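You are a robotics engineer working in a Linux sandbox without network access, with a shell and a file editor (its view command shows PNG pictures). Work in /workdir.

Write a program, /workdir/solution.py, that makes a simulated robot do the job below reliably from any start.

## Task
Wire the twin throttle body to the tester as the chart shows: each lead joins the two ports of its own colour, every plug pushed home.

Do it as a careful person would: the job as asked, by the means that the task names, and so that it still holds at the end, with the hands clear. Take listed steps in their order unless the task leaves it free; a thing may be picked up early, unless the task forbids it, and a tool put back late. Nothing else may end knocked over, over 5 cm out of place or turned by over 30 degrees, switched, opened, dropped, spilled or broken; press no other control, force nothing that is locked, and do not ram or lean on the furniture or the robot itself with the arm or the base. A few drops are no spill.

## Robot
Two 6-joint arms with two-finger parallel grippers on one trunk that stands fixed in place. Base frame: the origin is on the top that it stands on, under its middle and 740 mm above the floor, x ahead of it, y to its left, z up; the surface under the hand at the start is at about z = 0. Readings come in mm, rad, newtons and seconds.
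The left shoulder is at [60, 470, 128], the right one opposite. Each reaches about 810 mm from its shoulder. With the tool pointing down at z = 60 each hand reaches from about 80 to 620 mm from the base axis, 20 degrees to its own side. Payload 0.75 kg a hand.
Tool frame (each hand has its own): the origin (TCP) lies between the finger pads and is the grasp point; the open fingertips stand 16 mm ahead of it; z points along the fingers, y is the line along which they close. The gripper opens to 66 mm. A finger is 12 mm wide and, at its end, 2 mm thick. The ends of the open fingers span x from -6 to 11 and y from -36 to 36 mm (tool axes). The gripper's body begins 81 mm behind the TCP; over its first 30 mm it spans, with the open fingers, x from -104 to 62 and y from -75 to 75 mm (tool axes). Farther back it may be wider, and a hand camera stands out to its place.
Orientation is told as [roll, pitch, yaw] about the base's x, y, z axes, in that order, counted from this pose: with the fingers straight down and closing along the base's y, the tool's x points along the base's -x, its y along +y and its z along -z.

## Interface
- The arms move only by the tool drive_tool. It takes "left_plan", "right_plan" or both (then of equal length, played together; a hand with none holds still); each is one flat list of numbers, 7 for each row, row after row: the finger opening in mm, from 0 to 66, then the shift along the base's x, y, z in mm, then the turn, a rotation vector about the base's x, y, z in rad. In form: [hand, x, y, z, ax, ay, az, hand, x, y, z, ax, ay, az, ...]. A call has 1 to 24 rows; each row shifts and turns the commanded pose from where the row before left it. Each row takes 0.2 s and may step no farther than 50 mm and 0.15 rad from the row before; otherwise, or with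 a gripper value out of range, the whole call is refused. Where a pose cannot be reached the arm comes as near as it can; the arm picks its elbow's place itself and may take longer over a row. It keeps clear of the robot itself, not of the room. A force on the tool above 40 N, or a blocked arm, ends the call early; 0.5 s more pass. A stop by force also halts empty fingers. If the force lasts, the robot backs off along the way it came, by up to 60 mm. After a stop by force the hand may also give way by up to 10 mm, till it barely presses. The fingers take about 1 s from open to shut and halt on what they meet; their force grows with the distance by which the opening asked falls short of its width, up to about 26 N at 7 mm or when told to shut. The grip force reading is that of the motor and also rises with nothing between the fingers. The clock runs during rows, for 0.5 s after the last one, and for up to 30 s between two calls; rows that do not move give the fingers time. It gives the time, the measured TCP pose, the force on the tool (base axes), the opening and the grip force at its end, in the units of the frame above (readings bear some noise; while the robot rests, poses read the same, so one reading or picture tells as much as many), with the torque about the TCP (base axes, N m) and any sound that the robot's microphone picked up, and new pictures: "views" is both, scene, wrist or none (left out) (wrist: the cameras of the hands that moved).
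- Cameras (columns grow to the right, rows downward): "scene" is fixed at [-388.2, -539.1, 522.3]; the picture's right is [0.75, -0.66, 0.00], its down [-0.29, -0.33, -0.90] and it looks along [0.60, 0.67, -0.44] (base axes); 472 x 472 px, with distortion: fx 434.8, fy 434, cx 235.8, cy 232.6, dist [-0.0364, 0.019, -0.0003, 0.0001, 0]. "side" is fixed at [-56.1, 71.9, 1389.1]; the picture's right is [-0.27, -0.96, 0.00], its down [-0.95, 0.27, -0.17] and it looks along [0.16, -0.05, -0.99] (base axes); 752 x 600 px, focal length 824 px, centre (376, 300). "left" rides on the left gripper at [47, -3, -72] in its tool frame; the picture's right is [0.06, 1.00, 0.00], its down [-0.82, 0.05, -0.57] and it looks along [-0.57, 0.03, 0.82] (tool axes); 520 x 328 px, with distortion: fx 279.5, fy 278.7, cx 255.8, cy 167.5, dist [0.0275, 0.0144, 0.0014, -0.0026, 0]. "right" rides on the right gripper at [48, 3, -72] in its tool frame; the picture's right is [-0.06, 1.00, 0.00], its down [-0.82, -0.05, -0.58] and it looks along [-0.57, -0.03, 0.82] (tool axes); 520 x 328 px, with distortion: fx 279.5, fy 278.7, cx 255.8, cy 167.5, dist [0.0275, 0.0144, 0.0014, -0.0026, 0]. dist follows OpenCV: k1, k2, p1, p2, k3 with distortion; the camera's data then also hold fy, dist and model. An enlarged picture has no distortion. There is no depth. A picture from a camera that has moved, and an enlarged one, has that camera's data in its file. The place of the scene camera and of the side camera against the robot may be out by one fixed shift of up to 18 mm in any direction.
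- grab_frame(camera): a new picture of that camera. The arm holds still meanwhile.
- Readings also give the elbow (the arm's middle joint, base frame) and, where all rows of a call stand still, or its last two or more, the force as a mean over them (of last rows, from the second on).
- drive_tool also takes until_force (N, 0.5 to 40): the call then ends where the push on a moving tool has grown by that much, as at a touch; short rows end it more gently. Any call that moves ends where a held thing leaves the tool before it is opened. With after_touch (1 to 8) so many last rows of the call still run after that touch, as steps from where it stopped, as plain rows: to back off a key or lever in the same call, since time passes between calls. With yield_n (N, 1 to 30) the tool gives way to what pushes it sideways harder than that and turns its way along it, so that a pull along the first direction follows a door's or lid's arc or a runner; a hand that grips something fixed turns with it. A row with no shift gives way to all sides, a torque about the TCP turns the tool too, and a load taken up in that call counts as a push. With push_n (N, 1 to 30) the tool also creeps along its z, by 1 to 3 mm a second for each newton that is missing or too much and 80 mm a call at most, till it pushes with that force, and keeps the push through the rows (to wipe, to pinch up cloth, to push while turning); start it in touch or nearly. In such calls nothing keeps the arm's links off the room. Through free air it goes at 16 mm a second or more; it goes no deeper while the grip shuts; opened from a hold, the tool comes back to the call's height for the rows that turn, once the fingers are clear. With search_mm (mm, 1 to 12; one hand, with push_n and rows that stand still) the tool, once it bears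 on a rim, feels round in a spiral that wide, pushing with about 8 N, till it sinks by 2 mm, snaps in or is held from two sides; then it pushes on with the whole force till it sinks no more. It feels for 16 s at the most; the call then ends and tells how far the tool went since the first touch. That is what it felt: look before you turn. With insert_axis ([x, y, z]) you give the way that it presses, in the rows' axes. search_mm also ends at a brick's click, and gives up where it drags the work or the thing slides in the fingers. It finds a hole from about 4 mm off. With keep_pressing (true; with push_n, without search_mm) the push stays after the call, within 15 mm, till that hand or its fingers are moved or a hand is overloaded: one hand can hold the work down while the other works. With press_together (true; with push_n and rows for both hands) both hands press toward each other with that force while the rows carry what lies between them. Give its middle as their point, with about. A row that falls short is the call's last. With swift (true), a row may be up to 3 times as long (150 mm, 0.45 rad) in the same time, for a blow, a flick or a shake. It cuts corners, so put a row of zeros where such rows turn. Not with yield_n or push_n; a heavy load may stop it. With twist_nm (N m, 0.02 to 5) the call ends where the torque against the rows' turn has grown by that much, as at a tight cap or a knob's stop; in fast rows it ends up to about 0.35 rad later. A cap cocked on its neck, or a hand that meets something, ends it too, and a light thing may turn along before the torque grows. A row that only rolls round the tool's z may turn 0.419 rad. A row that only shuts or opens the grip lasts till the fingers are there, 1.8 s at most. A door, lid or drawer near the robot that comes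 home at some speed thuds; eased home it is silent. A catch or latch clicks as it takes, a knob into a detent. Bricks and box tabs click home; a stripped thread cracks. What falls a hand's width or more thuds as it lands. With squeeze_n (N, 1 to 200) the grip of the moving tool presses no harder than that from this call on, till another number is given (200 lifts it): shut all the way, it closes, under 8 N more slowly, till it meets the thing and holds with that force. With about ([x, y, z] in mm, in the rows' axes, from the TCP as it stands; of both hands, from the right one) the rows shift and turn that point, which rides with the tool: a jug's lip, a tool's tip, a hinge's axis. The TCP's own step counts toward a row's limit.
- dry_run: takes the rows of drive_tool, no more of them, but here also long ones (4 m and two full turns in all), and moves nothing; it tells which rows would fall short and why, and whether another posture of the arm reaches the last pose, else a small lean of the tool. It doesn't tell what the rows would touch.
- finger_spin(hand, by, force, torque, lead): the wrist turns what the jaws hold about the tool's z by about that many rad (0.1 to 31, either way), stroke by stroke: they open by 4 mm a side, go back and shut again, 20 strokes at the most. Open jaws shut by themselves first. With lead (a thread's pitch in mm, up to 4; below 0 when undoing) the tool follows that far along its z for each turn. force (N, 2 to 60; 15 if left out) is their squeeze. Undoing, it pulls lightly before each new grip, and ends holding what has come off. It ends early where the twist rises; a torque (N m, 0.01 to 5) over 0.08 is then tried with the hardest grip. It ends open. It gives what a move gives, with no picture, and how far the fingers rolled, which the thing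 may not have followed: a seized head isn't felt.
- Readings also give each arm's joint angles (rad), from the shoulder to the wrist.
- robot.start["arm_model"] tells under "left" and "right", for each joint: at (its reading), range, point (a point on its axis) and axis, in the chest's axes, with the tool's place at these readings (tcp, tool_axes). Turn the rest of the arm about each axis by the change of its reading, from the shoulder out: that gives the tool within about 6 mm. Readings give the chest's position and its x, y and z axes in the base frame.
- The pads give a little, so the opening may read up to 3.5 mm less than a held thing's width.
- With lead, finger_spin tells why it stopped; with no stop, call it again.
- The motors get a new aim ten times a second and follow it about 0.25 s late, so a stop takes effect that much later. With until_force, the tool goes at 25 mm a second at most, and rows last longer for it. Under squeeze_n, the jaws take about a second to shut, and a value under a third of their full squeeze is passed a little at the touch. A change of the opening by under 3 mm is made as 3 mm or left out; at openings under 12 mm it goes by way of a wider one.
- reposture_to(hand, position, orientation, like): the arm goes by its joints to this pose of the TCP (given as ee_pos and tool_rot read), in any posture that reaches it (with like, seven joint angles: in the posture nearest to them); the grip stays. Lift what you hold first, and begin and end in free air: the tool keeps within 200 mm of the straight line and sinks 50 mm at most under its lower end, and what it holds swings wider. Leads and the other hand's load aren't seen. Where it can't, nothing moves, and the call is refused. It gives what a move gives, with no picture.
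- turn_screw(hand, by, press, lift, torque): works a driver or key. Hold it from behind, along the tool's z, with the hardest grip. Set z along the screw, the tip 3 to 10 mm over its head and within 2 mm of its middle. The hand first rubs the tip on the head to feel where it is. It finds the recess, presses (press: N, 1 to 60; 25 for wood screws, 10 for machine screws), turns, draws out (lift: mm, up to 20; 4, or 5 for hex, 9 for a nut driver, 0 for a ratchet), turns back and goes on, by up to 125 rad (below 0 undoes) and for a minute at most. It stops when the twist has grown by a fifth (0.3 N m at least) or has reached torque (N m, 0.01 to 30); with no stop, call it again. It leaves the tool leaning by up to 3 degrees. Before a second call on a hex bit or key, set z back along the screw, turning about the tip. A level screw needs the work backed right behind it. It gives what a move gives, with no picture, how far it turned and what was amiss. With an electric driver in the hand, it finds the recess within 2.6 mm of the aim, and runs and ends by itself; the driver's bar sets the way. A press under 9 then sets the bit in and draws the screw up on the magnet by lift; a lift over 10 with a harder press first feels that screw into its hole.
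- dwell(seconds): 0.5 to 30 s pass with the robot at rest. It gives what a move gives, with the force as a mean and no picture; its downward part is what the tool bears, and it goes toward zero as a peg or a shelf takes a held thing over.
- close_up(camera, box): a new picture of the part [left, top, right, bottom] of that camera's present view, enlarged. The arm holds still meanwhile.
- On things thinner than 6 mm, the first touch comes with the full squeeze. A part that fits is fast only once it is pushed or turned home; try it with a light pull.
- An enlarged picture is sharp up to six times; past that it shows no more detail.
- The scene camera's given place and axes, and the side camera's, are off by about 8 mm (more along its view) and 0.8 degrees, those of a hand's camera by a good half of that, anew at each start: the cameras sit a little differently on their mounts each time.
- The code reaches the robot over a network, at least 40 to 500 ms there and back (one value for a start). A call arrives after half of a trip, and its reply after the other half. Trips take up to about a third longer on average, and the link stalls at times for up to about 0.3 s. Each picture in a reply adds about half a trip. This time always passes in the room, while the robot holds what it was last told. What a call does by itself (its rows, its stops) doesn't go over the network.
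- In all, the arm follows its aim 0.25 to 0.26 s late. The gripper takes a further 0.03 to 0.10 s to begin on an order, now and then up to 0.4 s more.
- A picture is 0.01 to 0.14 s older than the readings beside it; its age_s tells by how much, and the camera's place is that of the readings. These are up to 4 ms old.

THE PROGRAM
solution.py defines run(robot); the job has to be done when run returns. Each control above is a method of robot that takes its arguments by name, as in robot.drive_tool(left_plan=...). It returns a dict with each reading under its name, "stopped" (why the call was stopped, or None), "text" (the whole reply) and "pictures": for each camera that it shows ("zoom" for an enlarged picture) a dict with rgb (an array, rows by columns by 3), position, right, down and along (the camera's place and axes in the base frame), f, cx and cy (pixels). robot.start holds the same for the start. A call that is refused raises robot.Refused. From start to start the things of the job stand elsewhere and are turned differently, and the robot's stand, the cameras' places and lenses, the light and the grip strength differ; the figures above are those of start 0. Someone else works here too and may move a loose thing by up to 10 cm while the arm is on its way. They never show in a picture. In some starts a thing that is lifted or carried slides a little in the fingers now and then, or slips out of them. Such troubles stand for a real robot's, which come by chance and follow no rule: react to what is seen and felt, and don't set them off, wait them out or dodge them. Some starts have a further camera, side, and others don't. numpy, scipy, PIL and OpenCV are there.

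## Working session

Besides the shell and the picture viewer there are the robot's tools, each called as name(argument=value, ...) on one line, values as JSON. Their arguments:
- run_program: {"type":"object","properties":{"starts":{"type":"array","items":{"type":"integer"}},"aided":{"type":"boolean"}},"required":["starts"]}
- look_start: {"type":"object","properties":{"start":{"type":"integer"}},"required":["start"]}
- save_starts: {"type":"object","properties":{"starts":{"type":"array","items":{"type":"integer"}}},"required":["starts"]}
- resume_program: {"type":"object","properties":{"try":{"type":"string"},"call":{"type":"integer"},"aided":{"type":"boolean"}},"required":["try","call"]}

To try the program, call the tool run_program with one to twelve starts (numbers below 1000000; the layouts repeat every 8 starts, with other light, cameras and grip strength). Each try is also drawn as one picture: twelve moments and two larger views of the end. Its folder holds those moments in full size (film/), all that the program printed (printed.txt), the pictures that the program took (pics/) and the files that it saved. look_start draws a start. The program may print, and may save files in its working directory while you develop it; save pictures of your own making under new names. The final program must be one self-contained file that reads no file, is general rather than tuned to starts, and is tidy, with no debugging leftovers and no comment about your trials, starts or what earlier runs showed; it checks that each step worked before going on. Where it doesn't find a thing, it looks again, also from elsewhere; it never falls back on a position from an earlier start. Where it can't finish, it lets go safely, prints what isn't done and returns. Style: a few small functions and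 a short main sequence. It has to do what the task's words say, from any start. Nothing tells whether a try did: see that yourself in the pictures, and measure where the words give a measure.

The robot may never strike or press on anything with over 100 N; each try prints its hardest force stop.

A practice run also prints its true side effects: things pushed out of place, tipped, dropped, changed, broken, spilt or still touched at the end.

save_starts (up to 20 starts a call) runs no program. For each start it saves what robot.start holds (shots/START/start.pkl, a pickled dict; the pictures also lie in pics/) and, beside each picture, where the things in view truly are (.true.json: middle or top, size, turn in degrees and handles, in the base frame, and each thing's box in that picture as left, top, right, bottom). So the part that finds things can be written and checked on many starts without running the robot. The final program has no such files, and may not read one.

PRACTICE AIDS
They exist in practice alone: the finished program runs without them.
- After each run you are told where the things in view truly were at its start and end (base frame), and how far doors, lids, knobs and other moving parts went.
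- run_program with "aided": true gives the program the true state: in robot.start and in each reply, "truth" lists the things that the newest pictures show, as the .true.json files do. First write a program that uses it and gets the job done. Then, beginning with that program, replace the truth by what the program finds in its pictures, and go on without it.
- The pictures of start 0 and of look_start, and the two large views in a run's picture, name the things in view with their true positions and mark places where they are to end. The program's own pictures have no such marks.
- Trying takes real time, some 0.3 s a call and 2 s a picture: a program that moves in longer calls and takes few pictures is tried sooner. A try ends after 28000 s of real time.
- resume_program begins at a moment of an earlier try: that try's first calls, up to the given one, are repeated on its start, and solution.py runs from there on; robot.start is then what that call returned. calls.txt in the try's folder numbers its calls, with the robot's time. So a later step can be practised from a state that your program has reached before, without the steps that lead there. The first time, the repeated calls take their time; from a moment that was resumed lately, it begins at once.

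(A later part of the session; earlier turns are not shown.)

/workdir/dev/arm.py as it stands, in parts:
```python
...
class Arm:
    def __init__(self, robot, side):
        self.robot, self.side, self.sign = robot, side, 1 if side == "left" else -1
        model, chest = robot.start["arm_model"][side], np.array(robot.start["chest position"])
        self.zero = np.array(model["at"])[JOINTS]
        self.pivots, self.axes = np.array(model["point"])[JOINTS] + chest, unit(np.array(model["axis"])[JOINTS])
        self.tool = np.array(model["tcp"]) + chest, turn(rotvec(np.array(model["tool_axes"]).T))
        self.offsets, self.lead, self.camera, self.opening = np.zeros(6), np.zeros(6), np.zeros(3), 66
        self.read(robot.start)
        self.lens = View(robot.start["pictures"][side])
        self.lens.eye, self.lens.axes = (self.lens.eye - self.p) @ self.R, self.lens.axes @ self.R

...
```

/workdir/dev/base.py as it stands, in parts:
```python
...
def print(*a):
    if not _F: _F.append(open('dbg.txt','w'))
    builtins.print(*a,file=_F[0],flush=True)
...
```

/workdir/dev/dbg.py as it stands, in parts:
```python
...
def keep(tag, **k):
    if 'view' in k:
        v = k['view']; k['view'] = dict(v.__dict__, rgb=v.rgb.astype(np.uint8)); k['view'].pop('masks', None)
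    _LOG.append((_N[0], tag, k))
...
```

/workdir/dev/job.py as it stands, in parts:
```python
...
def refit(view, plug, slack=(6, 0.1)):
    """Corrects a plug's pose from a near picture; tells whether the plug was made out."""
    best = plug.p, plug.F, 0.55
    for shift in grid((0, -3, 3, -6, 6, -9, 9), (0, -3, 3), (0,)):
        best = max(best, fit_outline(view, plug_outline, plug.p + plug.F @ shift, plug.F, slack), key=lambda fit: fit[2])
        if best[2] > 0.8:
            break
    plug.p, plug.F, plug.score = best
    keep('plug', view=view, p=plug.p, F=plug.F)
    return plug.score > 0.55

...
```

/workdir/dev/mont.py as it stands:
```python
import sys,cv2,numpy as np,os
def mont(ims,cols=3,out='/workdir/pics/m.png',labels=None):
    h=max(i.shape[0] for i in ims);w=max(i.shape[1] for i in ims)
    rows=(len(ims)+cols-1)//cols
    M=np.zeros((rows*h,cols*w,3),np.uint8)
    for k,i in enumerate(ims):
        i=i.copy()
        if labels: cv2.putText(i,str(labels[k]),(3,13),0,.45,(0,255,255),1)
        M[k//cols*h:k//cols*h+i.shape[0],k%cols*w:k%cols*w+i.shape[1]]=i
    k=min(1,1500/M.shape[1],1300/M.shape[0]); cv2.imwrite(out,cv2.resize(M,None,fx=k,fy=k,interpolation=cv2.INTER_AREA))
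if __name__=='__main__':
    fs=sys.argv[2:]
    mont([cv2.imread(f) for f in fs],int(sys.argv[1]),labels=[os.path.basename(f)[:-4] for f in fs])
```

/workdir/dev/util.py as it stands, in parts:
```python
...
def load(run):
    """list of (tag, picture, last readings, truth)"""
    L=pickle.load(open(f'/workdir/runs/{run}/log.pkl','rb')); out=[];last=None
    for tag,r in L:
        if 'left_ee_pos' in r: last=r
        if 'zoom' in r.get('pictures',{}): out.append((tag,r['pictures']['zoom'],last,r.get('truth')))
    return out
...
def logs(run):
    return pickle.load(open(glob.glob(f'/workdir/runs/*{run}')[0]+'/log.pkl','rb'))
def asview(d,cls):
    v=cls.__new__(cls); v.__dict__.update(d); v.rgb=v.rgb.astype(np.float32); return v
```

resume_program(try="013_start0", call=97)

```text
start 0: the program ran to its end; ended at 164 s after 2 calls; force stops 0; side effects: twin orange a is still touched; picture: runs/016_start0/film.png
truly, at the start (base frame, mm): test lead middle [181.0, 232.0, 4.0]; test plug middle [289.0, 306.0, 8.0], turned -55.0 degrees; test plug middle [314.0, 270.0, 8.0], turned -56.0 degrees; test lead middle [128.0, -215.0, 3.0]; test plug middle [224.0, -117.0, 8.0], turned -54.0 degrees; test plug middle [250.0, -152.0, 8.0], turned -54.0 degrees; test lead middle [50.0, 184.0, 4.0]; test plug middle [181.0, 224.0, 8.0], turned -82.0 degrees; test plug middle [187.0, 181.0, 8.0], turned -84.0 degrees; test lead middle [-26.0, -149.0, 2.0]; test plug middle [109.0, -129.0, 8.0], turned -91.0 degrees; test plug middle [108.0, -173.0, 8.0], turned -91.0 degrees; test lead middle [117.0, 148.0, 3.0]; test plug middle [254.0, 119.0, 8.0], turned -112.0 degrees; test plug middle [231.0, 80.0, 8.0], turned -105.0 degrees; wiring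 chart middle [612.0, 103.0, 133.0], turned -93.0 degrees
truly, at the end (base frame, mm): test lead middle [181.0, 232.0, 3.0]; test plug middle [289.0, 306.0, 8.0], turned -55.0 degrees; test plug middle [315.0, 270.0, 8.0], turned -56.0 degrees; test lead middle [113.0, -153.0, 11.0]; test plug middle [212.0, -101.0, 8.0], turned 144.0 degrees; test plug middle [247.0, -98.0, 10.0], turned 104.0 degrees; test lead middle [49.0, 182.0, 3.0]; test plug middle [181.0, 223.0, 8.0], turned -82.0 degrees; test plug middle [186.0, 179.0, 8.0], turned -79.0 degrees; test lead middle [-27.0, -149.0, 2.0]; test plug middle [109.0, -130.0, 8.0], turned -91.0 degrees; test plug middle [108.0, -174.0, 8.0], turned -90.0 degrees; test lead middle [131.0, 38.0, 14.0]; test plug middle [269.0, 36.0, 54.0], turned -92.0 degrees; test plug middle [244.0, 77.0, 8.0], turned -58.0 degrees; wiring chart middle [612.0, 103.0, 133.0], turned -93.0 degrees
[258.5, 39.3, 62.4]
145.5 [269.9, 40.2, 64.8] [-0.4, 0.3, 0.6] ['the left tool went since the first touch: [8.7, 0.9, 2.1]', 'heard: snap', 'stopped in row 3 (left hand): it sank and bears again, or is held from two sides; the commanded pose is now the measured one']
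163.7 [272.4, 39.4, 63.2] [-9.8, -3.0, 6.6] ['the left tool went since the first touch: [2.5, -0.7, -1.8]']
```

```bash
cd /workdir && grep -E "PUSHED" runs/013_start*/dbg.txt | cut -c10-80 && cat > solution.py <<'EOF'
import numpy as np
def run(robot):
    side='right' if robot.start['right_ee_pos'][2]<150 else 'left'
    print(robot.start[side+'_ee_pos'],robot.start['time'])
    for n in (9,12,15,18,21):
        r=robot.drive_tool(**{side+'_plan':[0,0,0,0,0,0,0]*3},push_n=n,search_mm=2,insert_axis=[1,0,0])
        print(n,r['time'],r[side+'_ee_pos'],r[side+'_ft_force'],[l[:75] for l in r['text'].split('\n') if not l.startswith(('left', 'right', 'chest', 'time','the '))])
        if 'heard: snap' in r['text']: break
EOF
```

```text
start0/dbg.txt:#64 PUSHED tester yellow 7 False
start0/dbg.txt:#101 PUSHED throttle orange 7 False
start0/dbg.txt:#197 PUSHED throttle green 32 True
start0/dbg.txt:#264 PUSHED tester green 29 True
start0/dbg.txt:#328 PUSHED tester red 20 True
start0/dbg.txt:#370 PUSHED throttle red 29 True
start0/dbg.txt:#424 PUSHED tester orange 20 True
start0/dbg.txt:#503 PUSHED tester white 35 False
start0/dbg.txt:#546 PUSHED throttle white 23 True
start2/dbg.txt:#69 PUSHED throttle green 20 True
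start2/dbg.txt:#134 PUSHED tester green 20 True
start2/dbg.txt:#195 PUSHED throttle white 23 True
start2/dbg.txt:#237 PUSHED tester white 20 True
start2/dbg.txt:#278 PUSHED throttle orange 20 True
start3/dbg.txt:#68 PUSHED throttle green 17 True
start3/dbg.txt:#129 PUSHED tester green 23 True
start3/dbg.txt:#194 PUSHED throttle white 23 True
start3/dbg.txt:#231 PUSHED tester white 20 True
start3/dbg.txt:#274 PUSHED tester orange 26 True
start3/dbg.txt:#316 PUSHED throttle orange 17 True
start3/dbg.txt:#358 PUSHED throttle yellow 20 True
start3/dbg.txt:#401 PUSHED tester yellow 20 True
start3/dbg.txt:#471 PUSHED tester red 29 True
start3/dbg.txt:#512 PUSHED throttle red 26 True
start3/dbg.txt:#555 PUSHED tester red 26 True
start6/dbg.txt:#94 PUSHED throttle yellow 23 True
start6/dbg.txt:#137 PUSHED tester yellow 26 True
start6/dbg.txt:#180 PUSHED throttle red 20 True
start6/dbg.txt:#240 PUSHED tester red 20 True
start6/dbg.txt:#281 PUSHED throttle green 23 True
start6/dbg.txt:#324 PUSHED tester green 20 True
start6/dbg.txt:#360 PUSHED throttle white 7 False
start6/dbg.txt:#406 PUSHED throttle orange 35 True
start6/dbg.txt:#497 PUSHED tester white 35 False
```

resume_program(try="013_start0", call=186)

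```text
start 0: the program ran to its end; ended at 340 s after 5 calls; force stops 0; side effects: twin white is still touched; picture: runs/017_start0/film.png
truly, at the start (base frame, mm): test lead middle [181.0, 232.0, 4.0]; test plug middle [289.0, 306.0, 8.0], turned -55.0 degrees; test plug middle [314.0, 270.0, 8.0], turned -56.0 degrees; test lead middle [128.0, -215.0, 3.0]; test plug middle [224.0, -117.0, 8.0], turned -54.0 degrees; test plug middle [250.0, -152.0, 8.0], turned -54.0 degrees; test lead middle [50.0, 184.0, 4.0]; test plug middle [181.0, 224.0, 8.0], turned -82.0 degrees; test plug middle [187.0, 181.0, 8.0], turned -84.0 degrees; test lead middle [-26.0, -149.0, 2.0]; test plug middle [109.0, -129.0, 8.0], turned -91.0 degrees; test plug middle [108.0, -173.0, 8.0], turned -91.0 degrees; test lead middle [117.0, 148.0, 3.0]; test plug middle [254.0, 119.0, 8.0], turned -112.0 degrees; test plug middle [231.0, 80.0, 8.0], turned -105.0 degrees; wiring chart middle [612.0, 103.0, 133.0], turned -93.0 degrees
truly, at the end (base frame, mm): test lead middle [177.0, 237.0, 3.0]; test plug middle [286.0, 305.0, 8.0], turned -61.0 degrees; test plug middle [315.0, 270.0, 8.0], turned -59.0 degrees; test lead middle [186.0, 32.0, 27.0]; test plug middle [271.0, -85.0, 8.0], turned 24.0 degrees; test plug middle [245.0, -60.0, 12.0], turned 2.0 degrees; test lead middle [48.0, 183.0, 3.0]; test plug middle [178.0, 231.0, 8.0], turned -80.0 degrees; test plug middle [186.0, 179.0, 8.0], turned -79.0 degrees; test lead middle [95.0, -31.0, 23.0]; test plug middle [222.0, 94.0, 8.0], turned -68.0 degrees; test plug middle [151.0, -210.0, 8.0], turned -161.0 degrees; test lead middle [129.0, 41.0, 10.0]; test plug middle [263.0, 35.0, 53.0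], turned -91.0 degrees; test plug middle [247.0, 76.0, 8.0], turned -60.0 degrees; wiring chart middle [612.0, 103.0, 133.0], turned -93.0 degrees
[264.1, 130.4, 61.9] 252.0
9 270.9 [283.2, 127.0, 66.0] [-12.1, 6.4, 11.5] []
12 288.1 [283.1, 126.3, 66.2] [-10.5, -1.3, 8.2] []
15 305.2 [283.2, 126.2, 66.3] [-12.1, 6.5, 5.1] []
18 322.3 [283.1, 126.1, 66.2] [-11.9, 3.1, -0.1] []
21 339.4 [283.2, 125.9, 66.3] [-10.1, 3.9, 1.4] []
```

```bash
cd /workdir && awk -F'[# ]' '$2>=486 && $2<=505' runs/013_start0/dbg.txt | grep -v TEXT | cut -c1-150; awk -F'[# ]' '$2>=484 && $2<=499' runs/013_start6/dbg.txt | grep -v TEXT | cut -c1-150; grep -h -B1 "push 7 " runs/013_start*/dbg.txt >/dev/null; grep -h -B2 "push 7 " runs/013_start*/dbg.txt | grep held | cut -c1-90; cd dev; python3 - <<'EOF'
import pickle,numpy as np
np.set_printoptions(suppress=True,precision=2)
s=pickle.load(open('/workdir/shots/0/start.pkl','rb')); print(s['arm_model']['left'])
EOF
```

```text
#486 held [-19.45  -0.18  14.86] [-56.19   0.03  11.24] 0.87 14.6
#486 port [-1.78 -3.25 -0.07] [-0.    0.09 -0.04] 0.9 plug at [-24.54   0.53  -0.77] F [-0.9  0.4 -4.8]
#488 held [-19.45  -0.19  14.91] [-56.18   0.06  11.27] 0.83 14.6
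#488 port [-1.95 -4.39  0.24] [-0.   0.2  0.1] 0.74 plug at [-15.19   1.06  -1.2 ] F [-4.3 -4.  -0.6]
#490 held [-19.51  -0.15  14.94] [-56.2    0.11  11.17] 0.88 14.6
#490 port [-1.72 -3.55  0.25] [ 0.  -0.2  0. ] 0.62 plug at [-12.42  -0.51  -0.99] F [-2.8 -4.6 -0.7]
#492 held [-19.53  -0.13  14.95] [-56.21   0.14  11.13] 0.87 14.6
#492 port [-1.5  -3.66  0.09] [ 0.   -0.15  0.1 ] 0.4 plug at [-9.07 -1.25 -0.06] F [-4.5 -4.3 -1.3]
#493 push 7 [-7.13 -0.64  0.56] [-5.6 -2.3 -4.7] False
#494 push 13 [-5.29 -0.92  1.  ] [-13.6  -1.7  -3.2] False
#495 push 17 [-4.27 -0.64  1.29] [-18.6  -1.9  -1.8] False
#496 push 20 [-3.37 -0.35  0.92] [-24.   -3.9   0.3] False
#497 push 23 [-3.17 -0.3   0.92] [-23.7  -2.5  -1.4] False
#498 push 26 [-1.84 -0.44  1.23] [-25.5  -0.7  -0.9] False
#499 push 29 [-0.72 -0.41  1.12] [-29.3  -1.5  -0.1] False
#500 push 32 [ 1.82 -0.52  0.62] [-31.4  -1.6  -1.4] False
#501 push 35 [ 4.57 -0.43  0.75] [-33.3  -1.3  -2.8] False
#503 PUSHED tester white 35 False
#504 inspect tester white [ 1.03 -0.54 -0.84] [-0.19 -0.09 -0.49] 0.8 0.58
#484 held [-19.57  -0.47  15.45] [-55.99  -0.98  12.13] 0.85 14.4
#484 port [ 0.23 -0.01  0.15] [-0.   -0.31  0.01] 0.19 plug at [-12.34   0.3   -0.66] F [-5.3 -2.  -1.1]
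#486 held [-19.62  -0.44  15.51] [-56.01  -0.92  12.03] 0.87 14.4
#486 port [ 0.05 -0.45 -0.08] [-0.   -0.06  0.09] 0.14 plug at [-10.07   1.34  -1.8 ] F [-8.6 -2.2 -2.1]
#487 push 7 [-9.95  0.67 -1.94] [-8.1  1.1 -4.5] False
#488 push 13 [-9.85  0.53 -1.93] [-14.7   0.1  -3.7] False
#489 push 17 [-9.93  0.33 -1.72] [-18.8   0.8  -3.3] False
#490 push 20 [-9.83  0.21 -1.71] [-16.9   2.2  -1.9] False
#491 push 23 [-9.65  0.06 -1.63] [-20.5   0.5  -4.3] False
#492 push 26 [-9.45  0.04 -1.43] [-23.7   1.8  -3.8] False
#493 push 29 [-8.98  0.1  -0.94] [-23.4   3.4  -4.8] False
#494 push 32 [-8.46  0.16 -0.61] [-26.4   2.5  -5.3] False
#495 push 35 [-6.47  0.13  0.45] [-28.8   1.9  -3.8] False
#497 PUSHED tester white 35 False
#498 inspect tester white [0. 0. 0.] [ 0.58  4.29 -0.92] 0.55 1.0
#61 held [-19.49   0.07  10.71] [-57.05   0.78  -5.29] 0.91 14.6
#98 held [-21.27  -0.17  13.66] [-56.29  -0.49  10.7 ] 0.94 14.5
#187 held [-20.46   0.32  14.4 ] [-56.63   0.67   8.7 ] 0.95 14.5
#255 held [-21.7    0.05  14.12] [-56.26   0.52  10.83] 0.88 14.5
#322 held [-21.02  -0.03  16.04] [-56.78   0.35   7.67] 0.84 14.5
#361 held [-18.17   0.14  15.95] [-55.59   0.31  13.9 ] 0.86 14.5
#418 held [-18.06  -1.12  15.69] [-56.14  -2.91  11.12] 0.86 15.0
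#492 held [-19.53  -0.13  14.95] [-56.21   0.14  11.13] 0.87 14.6
#539 held [-19.23   0.05  13.31] [-56.85   0.02   7.2 ] 0.88 14.5
#63 held [-19.69   0.29  14.25] [-56.36   0.45  10.32] 0.91 14.6
#128 held [-19.6   -0.33  15.54] [-55.93  -0.46  12.45] 0.84 14.3
#188 held [-20.4    0.22  14.89] [-56.73   0.26   8.07] 0.85 14.3
#231 held [-18.87  -0.15  15.77] [-56.2    0.    11.15] 0.79 14.3
#272 held [-19.54   0.36  15.75] [-55.93   0.64  12.43] 0.88 14.6
#63 held [-19.21   0.24  16.3 ] [-56.07   1.07  11.75] 0.89 14.6
#122 held [-19.64  -0.04  14.19] [-56.19   0.12  11.23] 0.85 14.3
#187 held [-18.57   0.07  16.67] [-55.95   0.48  12.35] 0.9 14.6
#225 held [-18.61  -0.03  14.96] [-55.94   0.09  12.42] 0.84 14.3
#266 held [-18.76   0.04  19.24] [-53.72   0.38  19.94] 0.79 14.3
#311 held [-18.48   0.2   18.48] [-54.54   0.85  17.56] 0.85 14.3
#352 held [-19.53   0.23  14.24] [-56.09   1.03  11.66] 0.82 14.3
#395 held [-20.63   0.17  18.55] [-54.15   0.56  18.72] 0.85 14.6
#462 held [-17.97   0.38  16.61] [-54.32   1.24  18.19] 0.83 14.3
#504 held [-19.28   0.41  16.66] [-55.89   1.45  12.55] 0.88 14.6
#547 held [-16.49   0.04  13.66] [-55.76   0.37  13.2 ] 0.86 14.3
#87 held [-19.5    0.35  13.03] [-56.69   0.56   8.33] 0.94 14.4
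#129 held [-19.77  -0.34  16.32] [-55.79  -0.62  13.06] 0.84 14.4
#174 held [-19.57   0.54  14.  ] [-56.37   0.91  10.23] 0.92 14.4
#234 held [-19.49  -0.44  15.68] [-56.05  -0.9   11.87] 0.88 14.4
#274 held [-18.9    0.29  14.13] [-56.27   0.33  10.79] 0.86 14.4
#318 held [-19.55  -0.3   15.09] [-56.28  -0.55  10.75] 0.82 14.4
#357 held [-18.42  -0.43  15.47] [-56.03  -0.87  11.94] 0.93 14.4
#395 held [-18.58   0.22  21.59] [-51.48   0.82  25.15] 0.84 14.4
#486 held [-19.62  -0.44  15.51] [-56.01  -0.92  12.03] 0.87 14.4
{'at': [0.91822, 0.38048, 0.0, 0.97442, 0.00035, 1.8106, 0.91333], 'range': [[-3.05433, 3.05433], [-1.81514, 1.22173], [0.0, 0.0], [0.03491, 3.10669], [-3.05433, 3.05433], [-1.8326, 2.19911], [-3.05433, 3.05433]], 'point': [[60.0, 470.0, -48.0], [60.0, 470.0, 0.0], [60.0, 470.0, 0.0], [161.2, 337.6, 256.5], [279.9, 182.4, 299.3], [339.2, 104.8, 320.7], [337.6, 106.7, 216.0]], 'axis': [[0.0, 0.0, -1.0], [0.7945, 0.6073, 0.0], [0.0, 0.0, 0.0], [0.7945, 0.6073, 0.0], [-0.5932, 0.776, -0.2142], [0.7945, 0.6072, -0.0004], [0.0149, -0.0188, 0.9997]], 'slides': [False, False, False, False, False, False, False], 'tcp': [336.3, 108.5, 121.1], 'tool_axes': [[-0.9999, 0.004, 0.0142], [0.0043, 0.9998, 0.0187], [-0.0141, 0.0188, -0.9997]]}
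```

```bash
cd /workdir/dev && mkdir -p v1 && cp vis.py arm.py job.py v1/ && cat > vis.py <<'EOF'
"""Wires the twin throttle body to the tester. Lengths are in mm, angles in rad, forces in N.

A pose is a point p and a rotation F (R for a hand). A plug's pose lies on its front face with x
along the pin; a port's pose lies on its face with x into the hole: at home the two coincide.
"""
from contextlib import suppress
from dataclasses import dataclass
from itertools import permutations, product

import cv2
import numpy as np
from numpy.linalg import norm
from scipy.optimize import least_squares
from scipy.spatial.transform import Rotation

COLOURS = ("red", "orange", "yellow", "green", "white")
CHART = {"throttle body": ("red", "yellow", "green", "white", "orange"),
         "tester": ("yellow", "red", "green", "orange", "white")}
PORT_PITCH, PORT_HEIGHT = 45.0, 55.0
PLUG_RADIUS, PIN_LENGTH, LEAD_LENGTH = 8.0, 12.0, 450.0


class Setback(Exception):
    """A step didn't work."""


@dataclass(eq=False)
class Plug:
    colour: str
    p: np.ndarray
    F: np.ndarray
    score: float = 1.0

    @property
    def middle(self):
        return self.p - 15 * self.F[:, 0]


@dataclass(eq=False)
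class Port:
    panel: str
    colour: str
    p: np.ndarray
    F: np.ndarray
    arm: object
    state: str = "empty"
    tries: int = 0


# ---------------------------------------------------------------- geometry

def turn(v):
    return Rotation.from_rotvec(v).as_matrix()


def rotvec(R):
    return Rotation.from_matrix(R).as_rotvec()


def euler(*angles):
    return Rotation.from_euler("xyz", angles).as_matrix()


def heading(F):
    return np.arctan2(F[1, 0], F[0, 0])


def hand(pitch=0.0, yaw=0.0, roll=0.0):
    """A hand pointing down, its fingers swung forward by pitch and to the left by roll."""
    return euler(roll, -pitch, yaw) @ np.diag([-1.0, 1.0, -1.0])


def unit(v):
    return v / norm(v, axis=-1, keepdims=True)


def grid(*axes):
    return np.array(list(product(*axes)), float)


def around(p, F, xs, half_width):
    return p + grid(xs, (-half_width, half_width), (0,)) @ F.T


# ---------------------------------------------------------------- outlines
# An outline has one row for each point: its place, its tangent and the kind of its edge.

STEP, GROOVE, HOLE = range(3)
CIRCLE = np.linspace(0, 2 * np.pi, 48, endpoint=False)


def line(a, b, n):
    a, b = np.array(a, float), np.array(b, float)
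    return np.c_[a + np.outer((np.arange(n) + 0.5) / n, b - a), np.tile([*unit(b - a), STEP], (n, 1))]


def arc(x, r, angles, kind=STEP):
    s, c, one = np.sin(angles), np.cos(angles), np.ones(len(angles))
    return np.c_[x * one, r * s, r * c, 0 * one, c, -s, kind * one]


def plug_outline(eye):
    up, distance = np.arctan2(eye[1], eye[2]), max(np.hypot(eye[1], eye[2]), PLUG_RADIUS)
    top, rim = up + np.linspace(-1.1, 1.1, 12), np.arccos(PLUG_RADIUS / distance)
    parts = [arc(x, PLUG_RADIUS, top, GROOVE) for x in (-6.4, -10.4, -14.4)]
    for angle in (up - rim, up + rim):
        side = np.array([1, np.sin(angle), np.cos(angle)])
        parts += [line(side * [-2, 8, 8], side * [-28, 8, 8], 20), line(side * [-32.8, 4.5, 4.5], side * [-41.6, 3, 3], 6)]
    chamfer = eye[0] + distance * np.cos(top - up) > 7
    parts += [arc(0, 7, top[chamfer]), arc(-1, 8, top[~chamfer]), arc(-41.6, 2 if eye[0] < -42 else 3, top[1::2])]
    if eye[0] < -35:
        parts.append(arc(-30.8, 4.8, top[1::2]))
    return np.vstack(parts)


def disc_outline(_eye):
    return np.vstack([arc(0, 13.75, CIRCLE), arc(-0.35, 4.2, CIRCLE[::2], HOLE)])


def cube_outline(eye):
    corners = np.vstack([signs * ([10.7, 12, 12] - 1.5 * (1 - np.eye(3))) + [10.7, 0, 0] for signs in grid(*[(-1, 1)] * 3)])
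    along = unit(-eye)
    across = unit(np.cross(along, [0, 0, 1]))
    flat = (corners - eye) @ np.array([across, np.cross(along, across), along]).T
    hull = corners[cv2.convexHull((flat[:, :2] / flat[:, 2:]).astype(np.float32), returnPoints=False)[:, 0]]
    edges = [line(a, b, 11) for a, b in zip(hull, np.roll(hull, 1, 0)) if norm(b - a) > 5]
    return np.vstack(edges + [arc(-0.35, 4.2, CIRCLE[::2], HOLE)])


PORT_OUTLINE = {"throttle body": cube_outline, "tester": disc_outline}


# ---------------------------------------------------------------- pictures

class View:
    def __init__(self, picture):
        self.rgb, self.eye = picture["rgb"].astype(np.float32), np.array(picture["position"])
        self.axes = np.array([picture[name] for name in ("right", "down", "along")])
        self.f, self.centre = picture["f"], np.array([picture["cx"], picture["cy"]])
        self.size = np.array(self.rgb.shape[1::-1])

    def project(self, points):
        local = (points - self.eye) @ self.axes.T
        return self.centre + self.f * local[..., :2] / np.maximum(local[..., 2:], 1.0)

    def ray(self, px):
        return unit((px - self.centre) / self.f @ self.axes[:2] + self.axes[2])


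def sample(image, px):
    flat = px.reshape(-1, px.shape[-2], 2).astype(np.float32)
    parts = [cv2.remap(image, flat[i:i + 30000], None, cv2.INTER_LINEAR, borderMode=cv2.BORDER_REPLICATE)
             for i in range(0, len(flat), 30000)]
    return np.concatenate(parts).reshape(px.shape[:-1] + image.shape[2:])


def colour_masks(view):
    """Masks of the leads' colours, the table and dark things, and the table's brightness."""
    hue, sat, val = cv2.split(cv2.cvtColor(cv2.GaussianBlur(view.rgb, (0, 0), 0.6) / 255, cv2.COLOR_RGB2HSV))
    bluish = (hue > 180) & (hue < 250)
    table = bluish & (sat > 0.2) & (val > 0.25)
    level, tint = (np.median(val[table]), np.median(sat[table])) if table.mean() > 0.05 else (0.55, 0.45)
    vivid = (sat > 0.42) & (val > 0.55 * level)
    amber = np.where(val > 0.97, 46, 38)
    white = (sat < np.where(bluish, 0.55 * tint, 0.3)) & (val > min(1.1 * level, 0.85))
    masks = dict(table=table & ~white, white=white, dark=(val < 0.62 * level) & (sat * val < 0.22 * level),
                 red=vivid & ((hue > 335) | (hue < 12)), orange=vivid & (hue >= 12) & (hue < amber),
                 yellow=vivid & (hue >= amber) & (hue < 75), green=vivid & (hue > 100) & (hue < 172))
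    return {name: mask.astype(np.float32) for name, mask in masks.items()}, level


def find_plugs(view, colours=COLOURS):
    """Plugs lying on the table: a coloured body with a dark boot and a cord behind it."""
    masks, found = colour_masks(view)[0], []
    table = np.stack(np.broadcast_arrays(np.arange(0, 460, 2.0)[:, None], np.arange(-520, 520, 2.0), PLUG_RADIUS), -1)
    px = view.project(table)
    near_bare = cv2.blur(sample(masks["table"], px), (31, 31)) > 0.1
    turns = np.array([euler(0, 0, yaw) for yaw in CIRCLE])

    def share(name, *offsets):
        points = spots[:, None, None] + np.vstack(offsets) @ turns[:, :, :2].transpose(0, 2, 1)
        return sample(np.pad(masks[name], 1), view.project(points) + 1).mean(-1)

    for colour in colours:
        top = sample(np.pad(masks[colour], 1), px + 1)
        spots = table[(cv2.blur(top, (9, 9)) > 0.5) & (cv2.blur(top, (25, 25)) < 0.7) & near_bare]
        if not len(spots):
            continue
        score = (0.55 * share(colour, grid(range(-12, 13, 6), (-5.5, 0, 5.5)))
                 - 0.4 * share(colour, grid((-12, -4, 4, 12), (-11.5, 11.5)), grid((-22, 22), (-6, 6)))
                 + 0.3 * share("dark", grid((-20, -23), (-1, 1)))
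                 - 0.1 * share("dark", grid((-21, -25), (-9, 9)))
                 + 0.15 * share(colour, grid((-31, -35, -39), (-0.7, 0.7))))
        while score.max() > 0.6:
            i, j = np.unravel_index(score.argmax(), score.shape)
            found.append(Plug(colour, spots[i] + 15 * turns[j, :, 0], turns[j], score[i, j]))
            score[norm(spots - spots[i], axis=1) < 14] = 0
    return found


def nearest_edges(image, px, normal, kind, span, scale):
    """How far along its normal each point's edge lies, in pixels, and how strong it is."""
    steps = np.arange(-int(2 * span) - 1, int(2 * span) + 2) / 2

    def probe(shift):
        return sample(image, px[:, None] + (steps + shift)[:, None] * normal[:, None])

    jump, width = probe(0.8) - probe(-0.8), max(0.45 * scale, 1.5)
    groove = np.minimum(probe(width).max(-1), probe(-width).max(-1)) - probe(0).max(-1)
    edge = np.choose(kind[:, None], [norm(jump, axis=-1), groove, jump.mean(-1)])
    best = 1 + (edge * np.exp(-0.5 * (steps / span) ** 2))[:, 1:-1].argmax(1)
    a, b, c = (edge[np.arange(len(px)), best + k] for k in (-1, 0, 1))
    return steps[best] + 0.5 * np.clip(0.5 * (c - a) / np.maximum(2 * b - a - c, 1e-3), -1.5, 1.5), b


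def fit_outline(view, outline, p, F, slack=(10, 0.1), reaches=(3, 2, 1.2, 0.8, 0.6, 0.6)):
    """Draws a pose onto the picture's edges; also gives the share of the outline that matches."""
    image, p0, F0 = cv2.GaussianBlur(view.rgb, (0, 0), 0.8), p, F
    stiffness = np.r_[np.repeat(slack, 3), 0.3] ** -2
    for reach in reaches:
        shape = outline((view.eye - p) @ F)
        spokes, kind = shape[:, :3] @ F.T, shape[:, 6].astype(int)
        px, scale = view.project(p + spokes), view.f / max((p - view.eye) @ view.axes[2], 30)
        normal = unit(view.project(p + spokes + 0.1 * shape[:, 3:6] @ F.T) - px)[:, ::-1] * [-1, 1]
        span = max(reach * scale, 2.0)
        miss, strength = nearest_edges(image, px, normal, kind, span, scale)
        seen = (strength > 6) & (px > 2).all(1) & (px < view.size - 3).all(1)
        moves = [*np.eye(3), *(np.cross(axis, spokes) for axis in F.T)]
        J = np.array([((view.project(p + spokes + move / 1000) - px) * normal).sum(1) * 1000 for move in moves]
                     + [(kind == HOLE) * scale]).T
        drift, step = np.r_[p - p0, rotvec(F0.T @ F), 0], np.zeros(7)
        for tolerance in span / 4 * np.array([3, 1, 1, 1, 1, 1]):
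            weight = seen * np.minimum(strength / 20, 1) * (2 / span / (1 + ((miss - J @ step) / tolerance) ** 2)) ** 2
            step = np.linalg.solve(J.T * weight @ J + np.diag(stiffness), J.T * weight @ miss - stiffness * drift)
        p, F = p + step[:3], F @ turn(step[3:6])
    return p, F, np.mean(seen & (abs(miss - J @ step) < max(0.25 * scale, 1.0)))


def best_fit(view, outline, thing, shifts, slack):
    best = thing.p, thing.F, 0.0
    for shift in sorted(shifts, key=norm):
        best = max(best, fit_outline(view, outline, thing.p + thing.F @ shift, thing.F, slack), key=lambda fit: fit[2])
        if best[2] > 0.8:
            break
    return best


def refit(view, plug, slack=(6, 0.1)):
    """Corrects a plug's pose from a near picture; tells whether the plug was made out."""
    p, F, match = best_fit(view, plug_outline, plug, grid(range(-9, 10, 3), (0, -3, 3), (0,)), slack)
    if match > 0.5:
        plug.p, plug.F = p, F
    plug.score = match  # DBG
    keep('plug', view=view, p=p, F=F)  # DBG
    return match > 0.5


def blobs(view, mask):
    """Patches of about a port's size, placed at the ports' height."""
    found = []
    for contour in cv2.findContours(mask.astype(np.uint8), cv2.RETR_EXTERNAL, cv2.CHAIN_APPROX_SIMPLE)[0]:
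        m = cv2.moments(contour)
        if m["m00"] > 25:
            ray = view.ray(np.array([m["m10"], m["m01"]]) / m["m00"])
            p = view.eye + ray * (PORT_HEIGHT - view.eye[2]) / ray[2]
            depth = (p - view.eye) @ view.axes[2]
            if depth > 0 and 200 < p[0] < 500 and 80 < m["m00"] * (depth / view.f) ** 2 < 1600:
                found.append(p)
    return found


def find_ports(view, panel):
    """Number and place of those of a panel's ports that show in a row, in the chart's order."""
    masks, best, found = colour_masks(view)[0], [], []
    spots = [(k, p) for k, colour in enumerate(CHART[panel]) if colour != "white" for p in blobs(view, masks[colour])]
    for (i, a), (j, b) in product(spots, spots):
        step = (b - a) / max(j - i, 1)
        if j > i + 1 and abs(norm(step) / PORT_PITCH - 1) < 0.3 and step[1] < -abs(step[0]):
            row = [(k, p) for k, p in spots if norm(a + (k - i) * step - p) < 5]
            if len(row) > max(len(best), 2):
                best, F, size = row, euler(0, 0, np.arctan2(step[0], -step[1])), norm(step) / PORT_PITCH
    for k, p in best:
        face = view.eye + (p - view.eye) / size - (0 if panel == "tester" else 10) * F[:, 0]
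        face, _, match = fit_outline(view, PORT_OUTLINE[panel], face, F)
        if match > 0.8:
            found.append((k, face))
    return found


def lens_place(views, R):
    """Where a hand's camera sits in the tool's axes, from the open fingertips in its pictures."""
    light = np.sort([view.rgb.max(2) / 255 / colour_masks(view)[1] for view in views], 0)[-2]
    light = cv2.resize(np.minimum(light, 1), None, fx=4, fy=4, interpolation=cv2.INTER_CUBIC)
    _, labels, stats, _ = cv2.connectedComponentsWithStats((light < 0.66).astype(np.uint8))
    fingers = sorted(1 + np.argsort(stats[1:, cv2.CC_STAT_AREA])[-2:], key=lambda k: stats[k, cv2.CC_STAT_LEFT])
    A, b = np.zeros((3, 3)), np.zeros(3)
    for k, inward in zip(fingers, (1, -1)):
        y, x = np.nonzero(labels == k)
        corner = np.c_[x, y][np.argsort(inward * x - y)[-12:]].mean(0)
        ray = views[-1].ray((corner - 1.5) / 4 + [0.8 * inward, -0.8]) @ R
        across = np.eye(3) - np.outer(ray, ray)
        A, b = A + across, b + across @ [6, -33 * inward, 16]
    return np.linalg.solve(A, b)
EOF
cat > t9.py <<'EOF'
import sys,importlib.util
from util import *
import vis
sp=importlib.util.spec_from_file_location('v1','v1/vis.py'); v1=importlib.util.module_from_spec(sp); sys.modules['v1']=v1; sp.loader.exec_module(v1)
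L=logs('013_start3'); rng=np.random.default_rng(0); D=[]
for n,t,d in L:
    if t in('port','plug') and n%5==0:
        v=asview(d['view'],vis.View); v.size=np.array(v.rgb.shape[1::-1]); p=d['p']+rng.normal(size=3)
        o1,o2=(v1.PANELS[d['name']]['outline'],vis.PORT_OUTLINE[d['name'].replace('throttle','throttle body')]) if t=='port' else (v1.plug_outline,vis.plug_outline)
        a=v1.fit_outline(v,o1,p,d['F']); b=vis.fit_outline(v,o2,p,d['F']); D.append([t=='port',np.linalg.norm(a[0]-b[0]),a[2],b[2]])
    if t=='scan' and n<80:
        v=asview(d['view'],vis.View); print([(g.colour[0],round(float(g.score),2)) for g in v1.find_plugs(v)]==[(g.colour[0],round(float(g.score),2)) for g in vis.find_plugs(v)])
D=np.array(D)
for k in (0,1): print(np.median(D[D[:,0]==k],0),D[D[:,0]==k].mean(0))
EOF
python3 t9.py
```

```text
True
True
True
False
[0.   0.05 0.91 0.91] [0.   0.07 0.89 0.89]
[1.   0.   0.64 0.64] [1.   0.   0.67 0.67]
```

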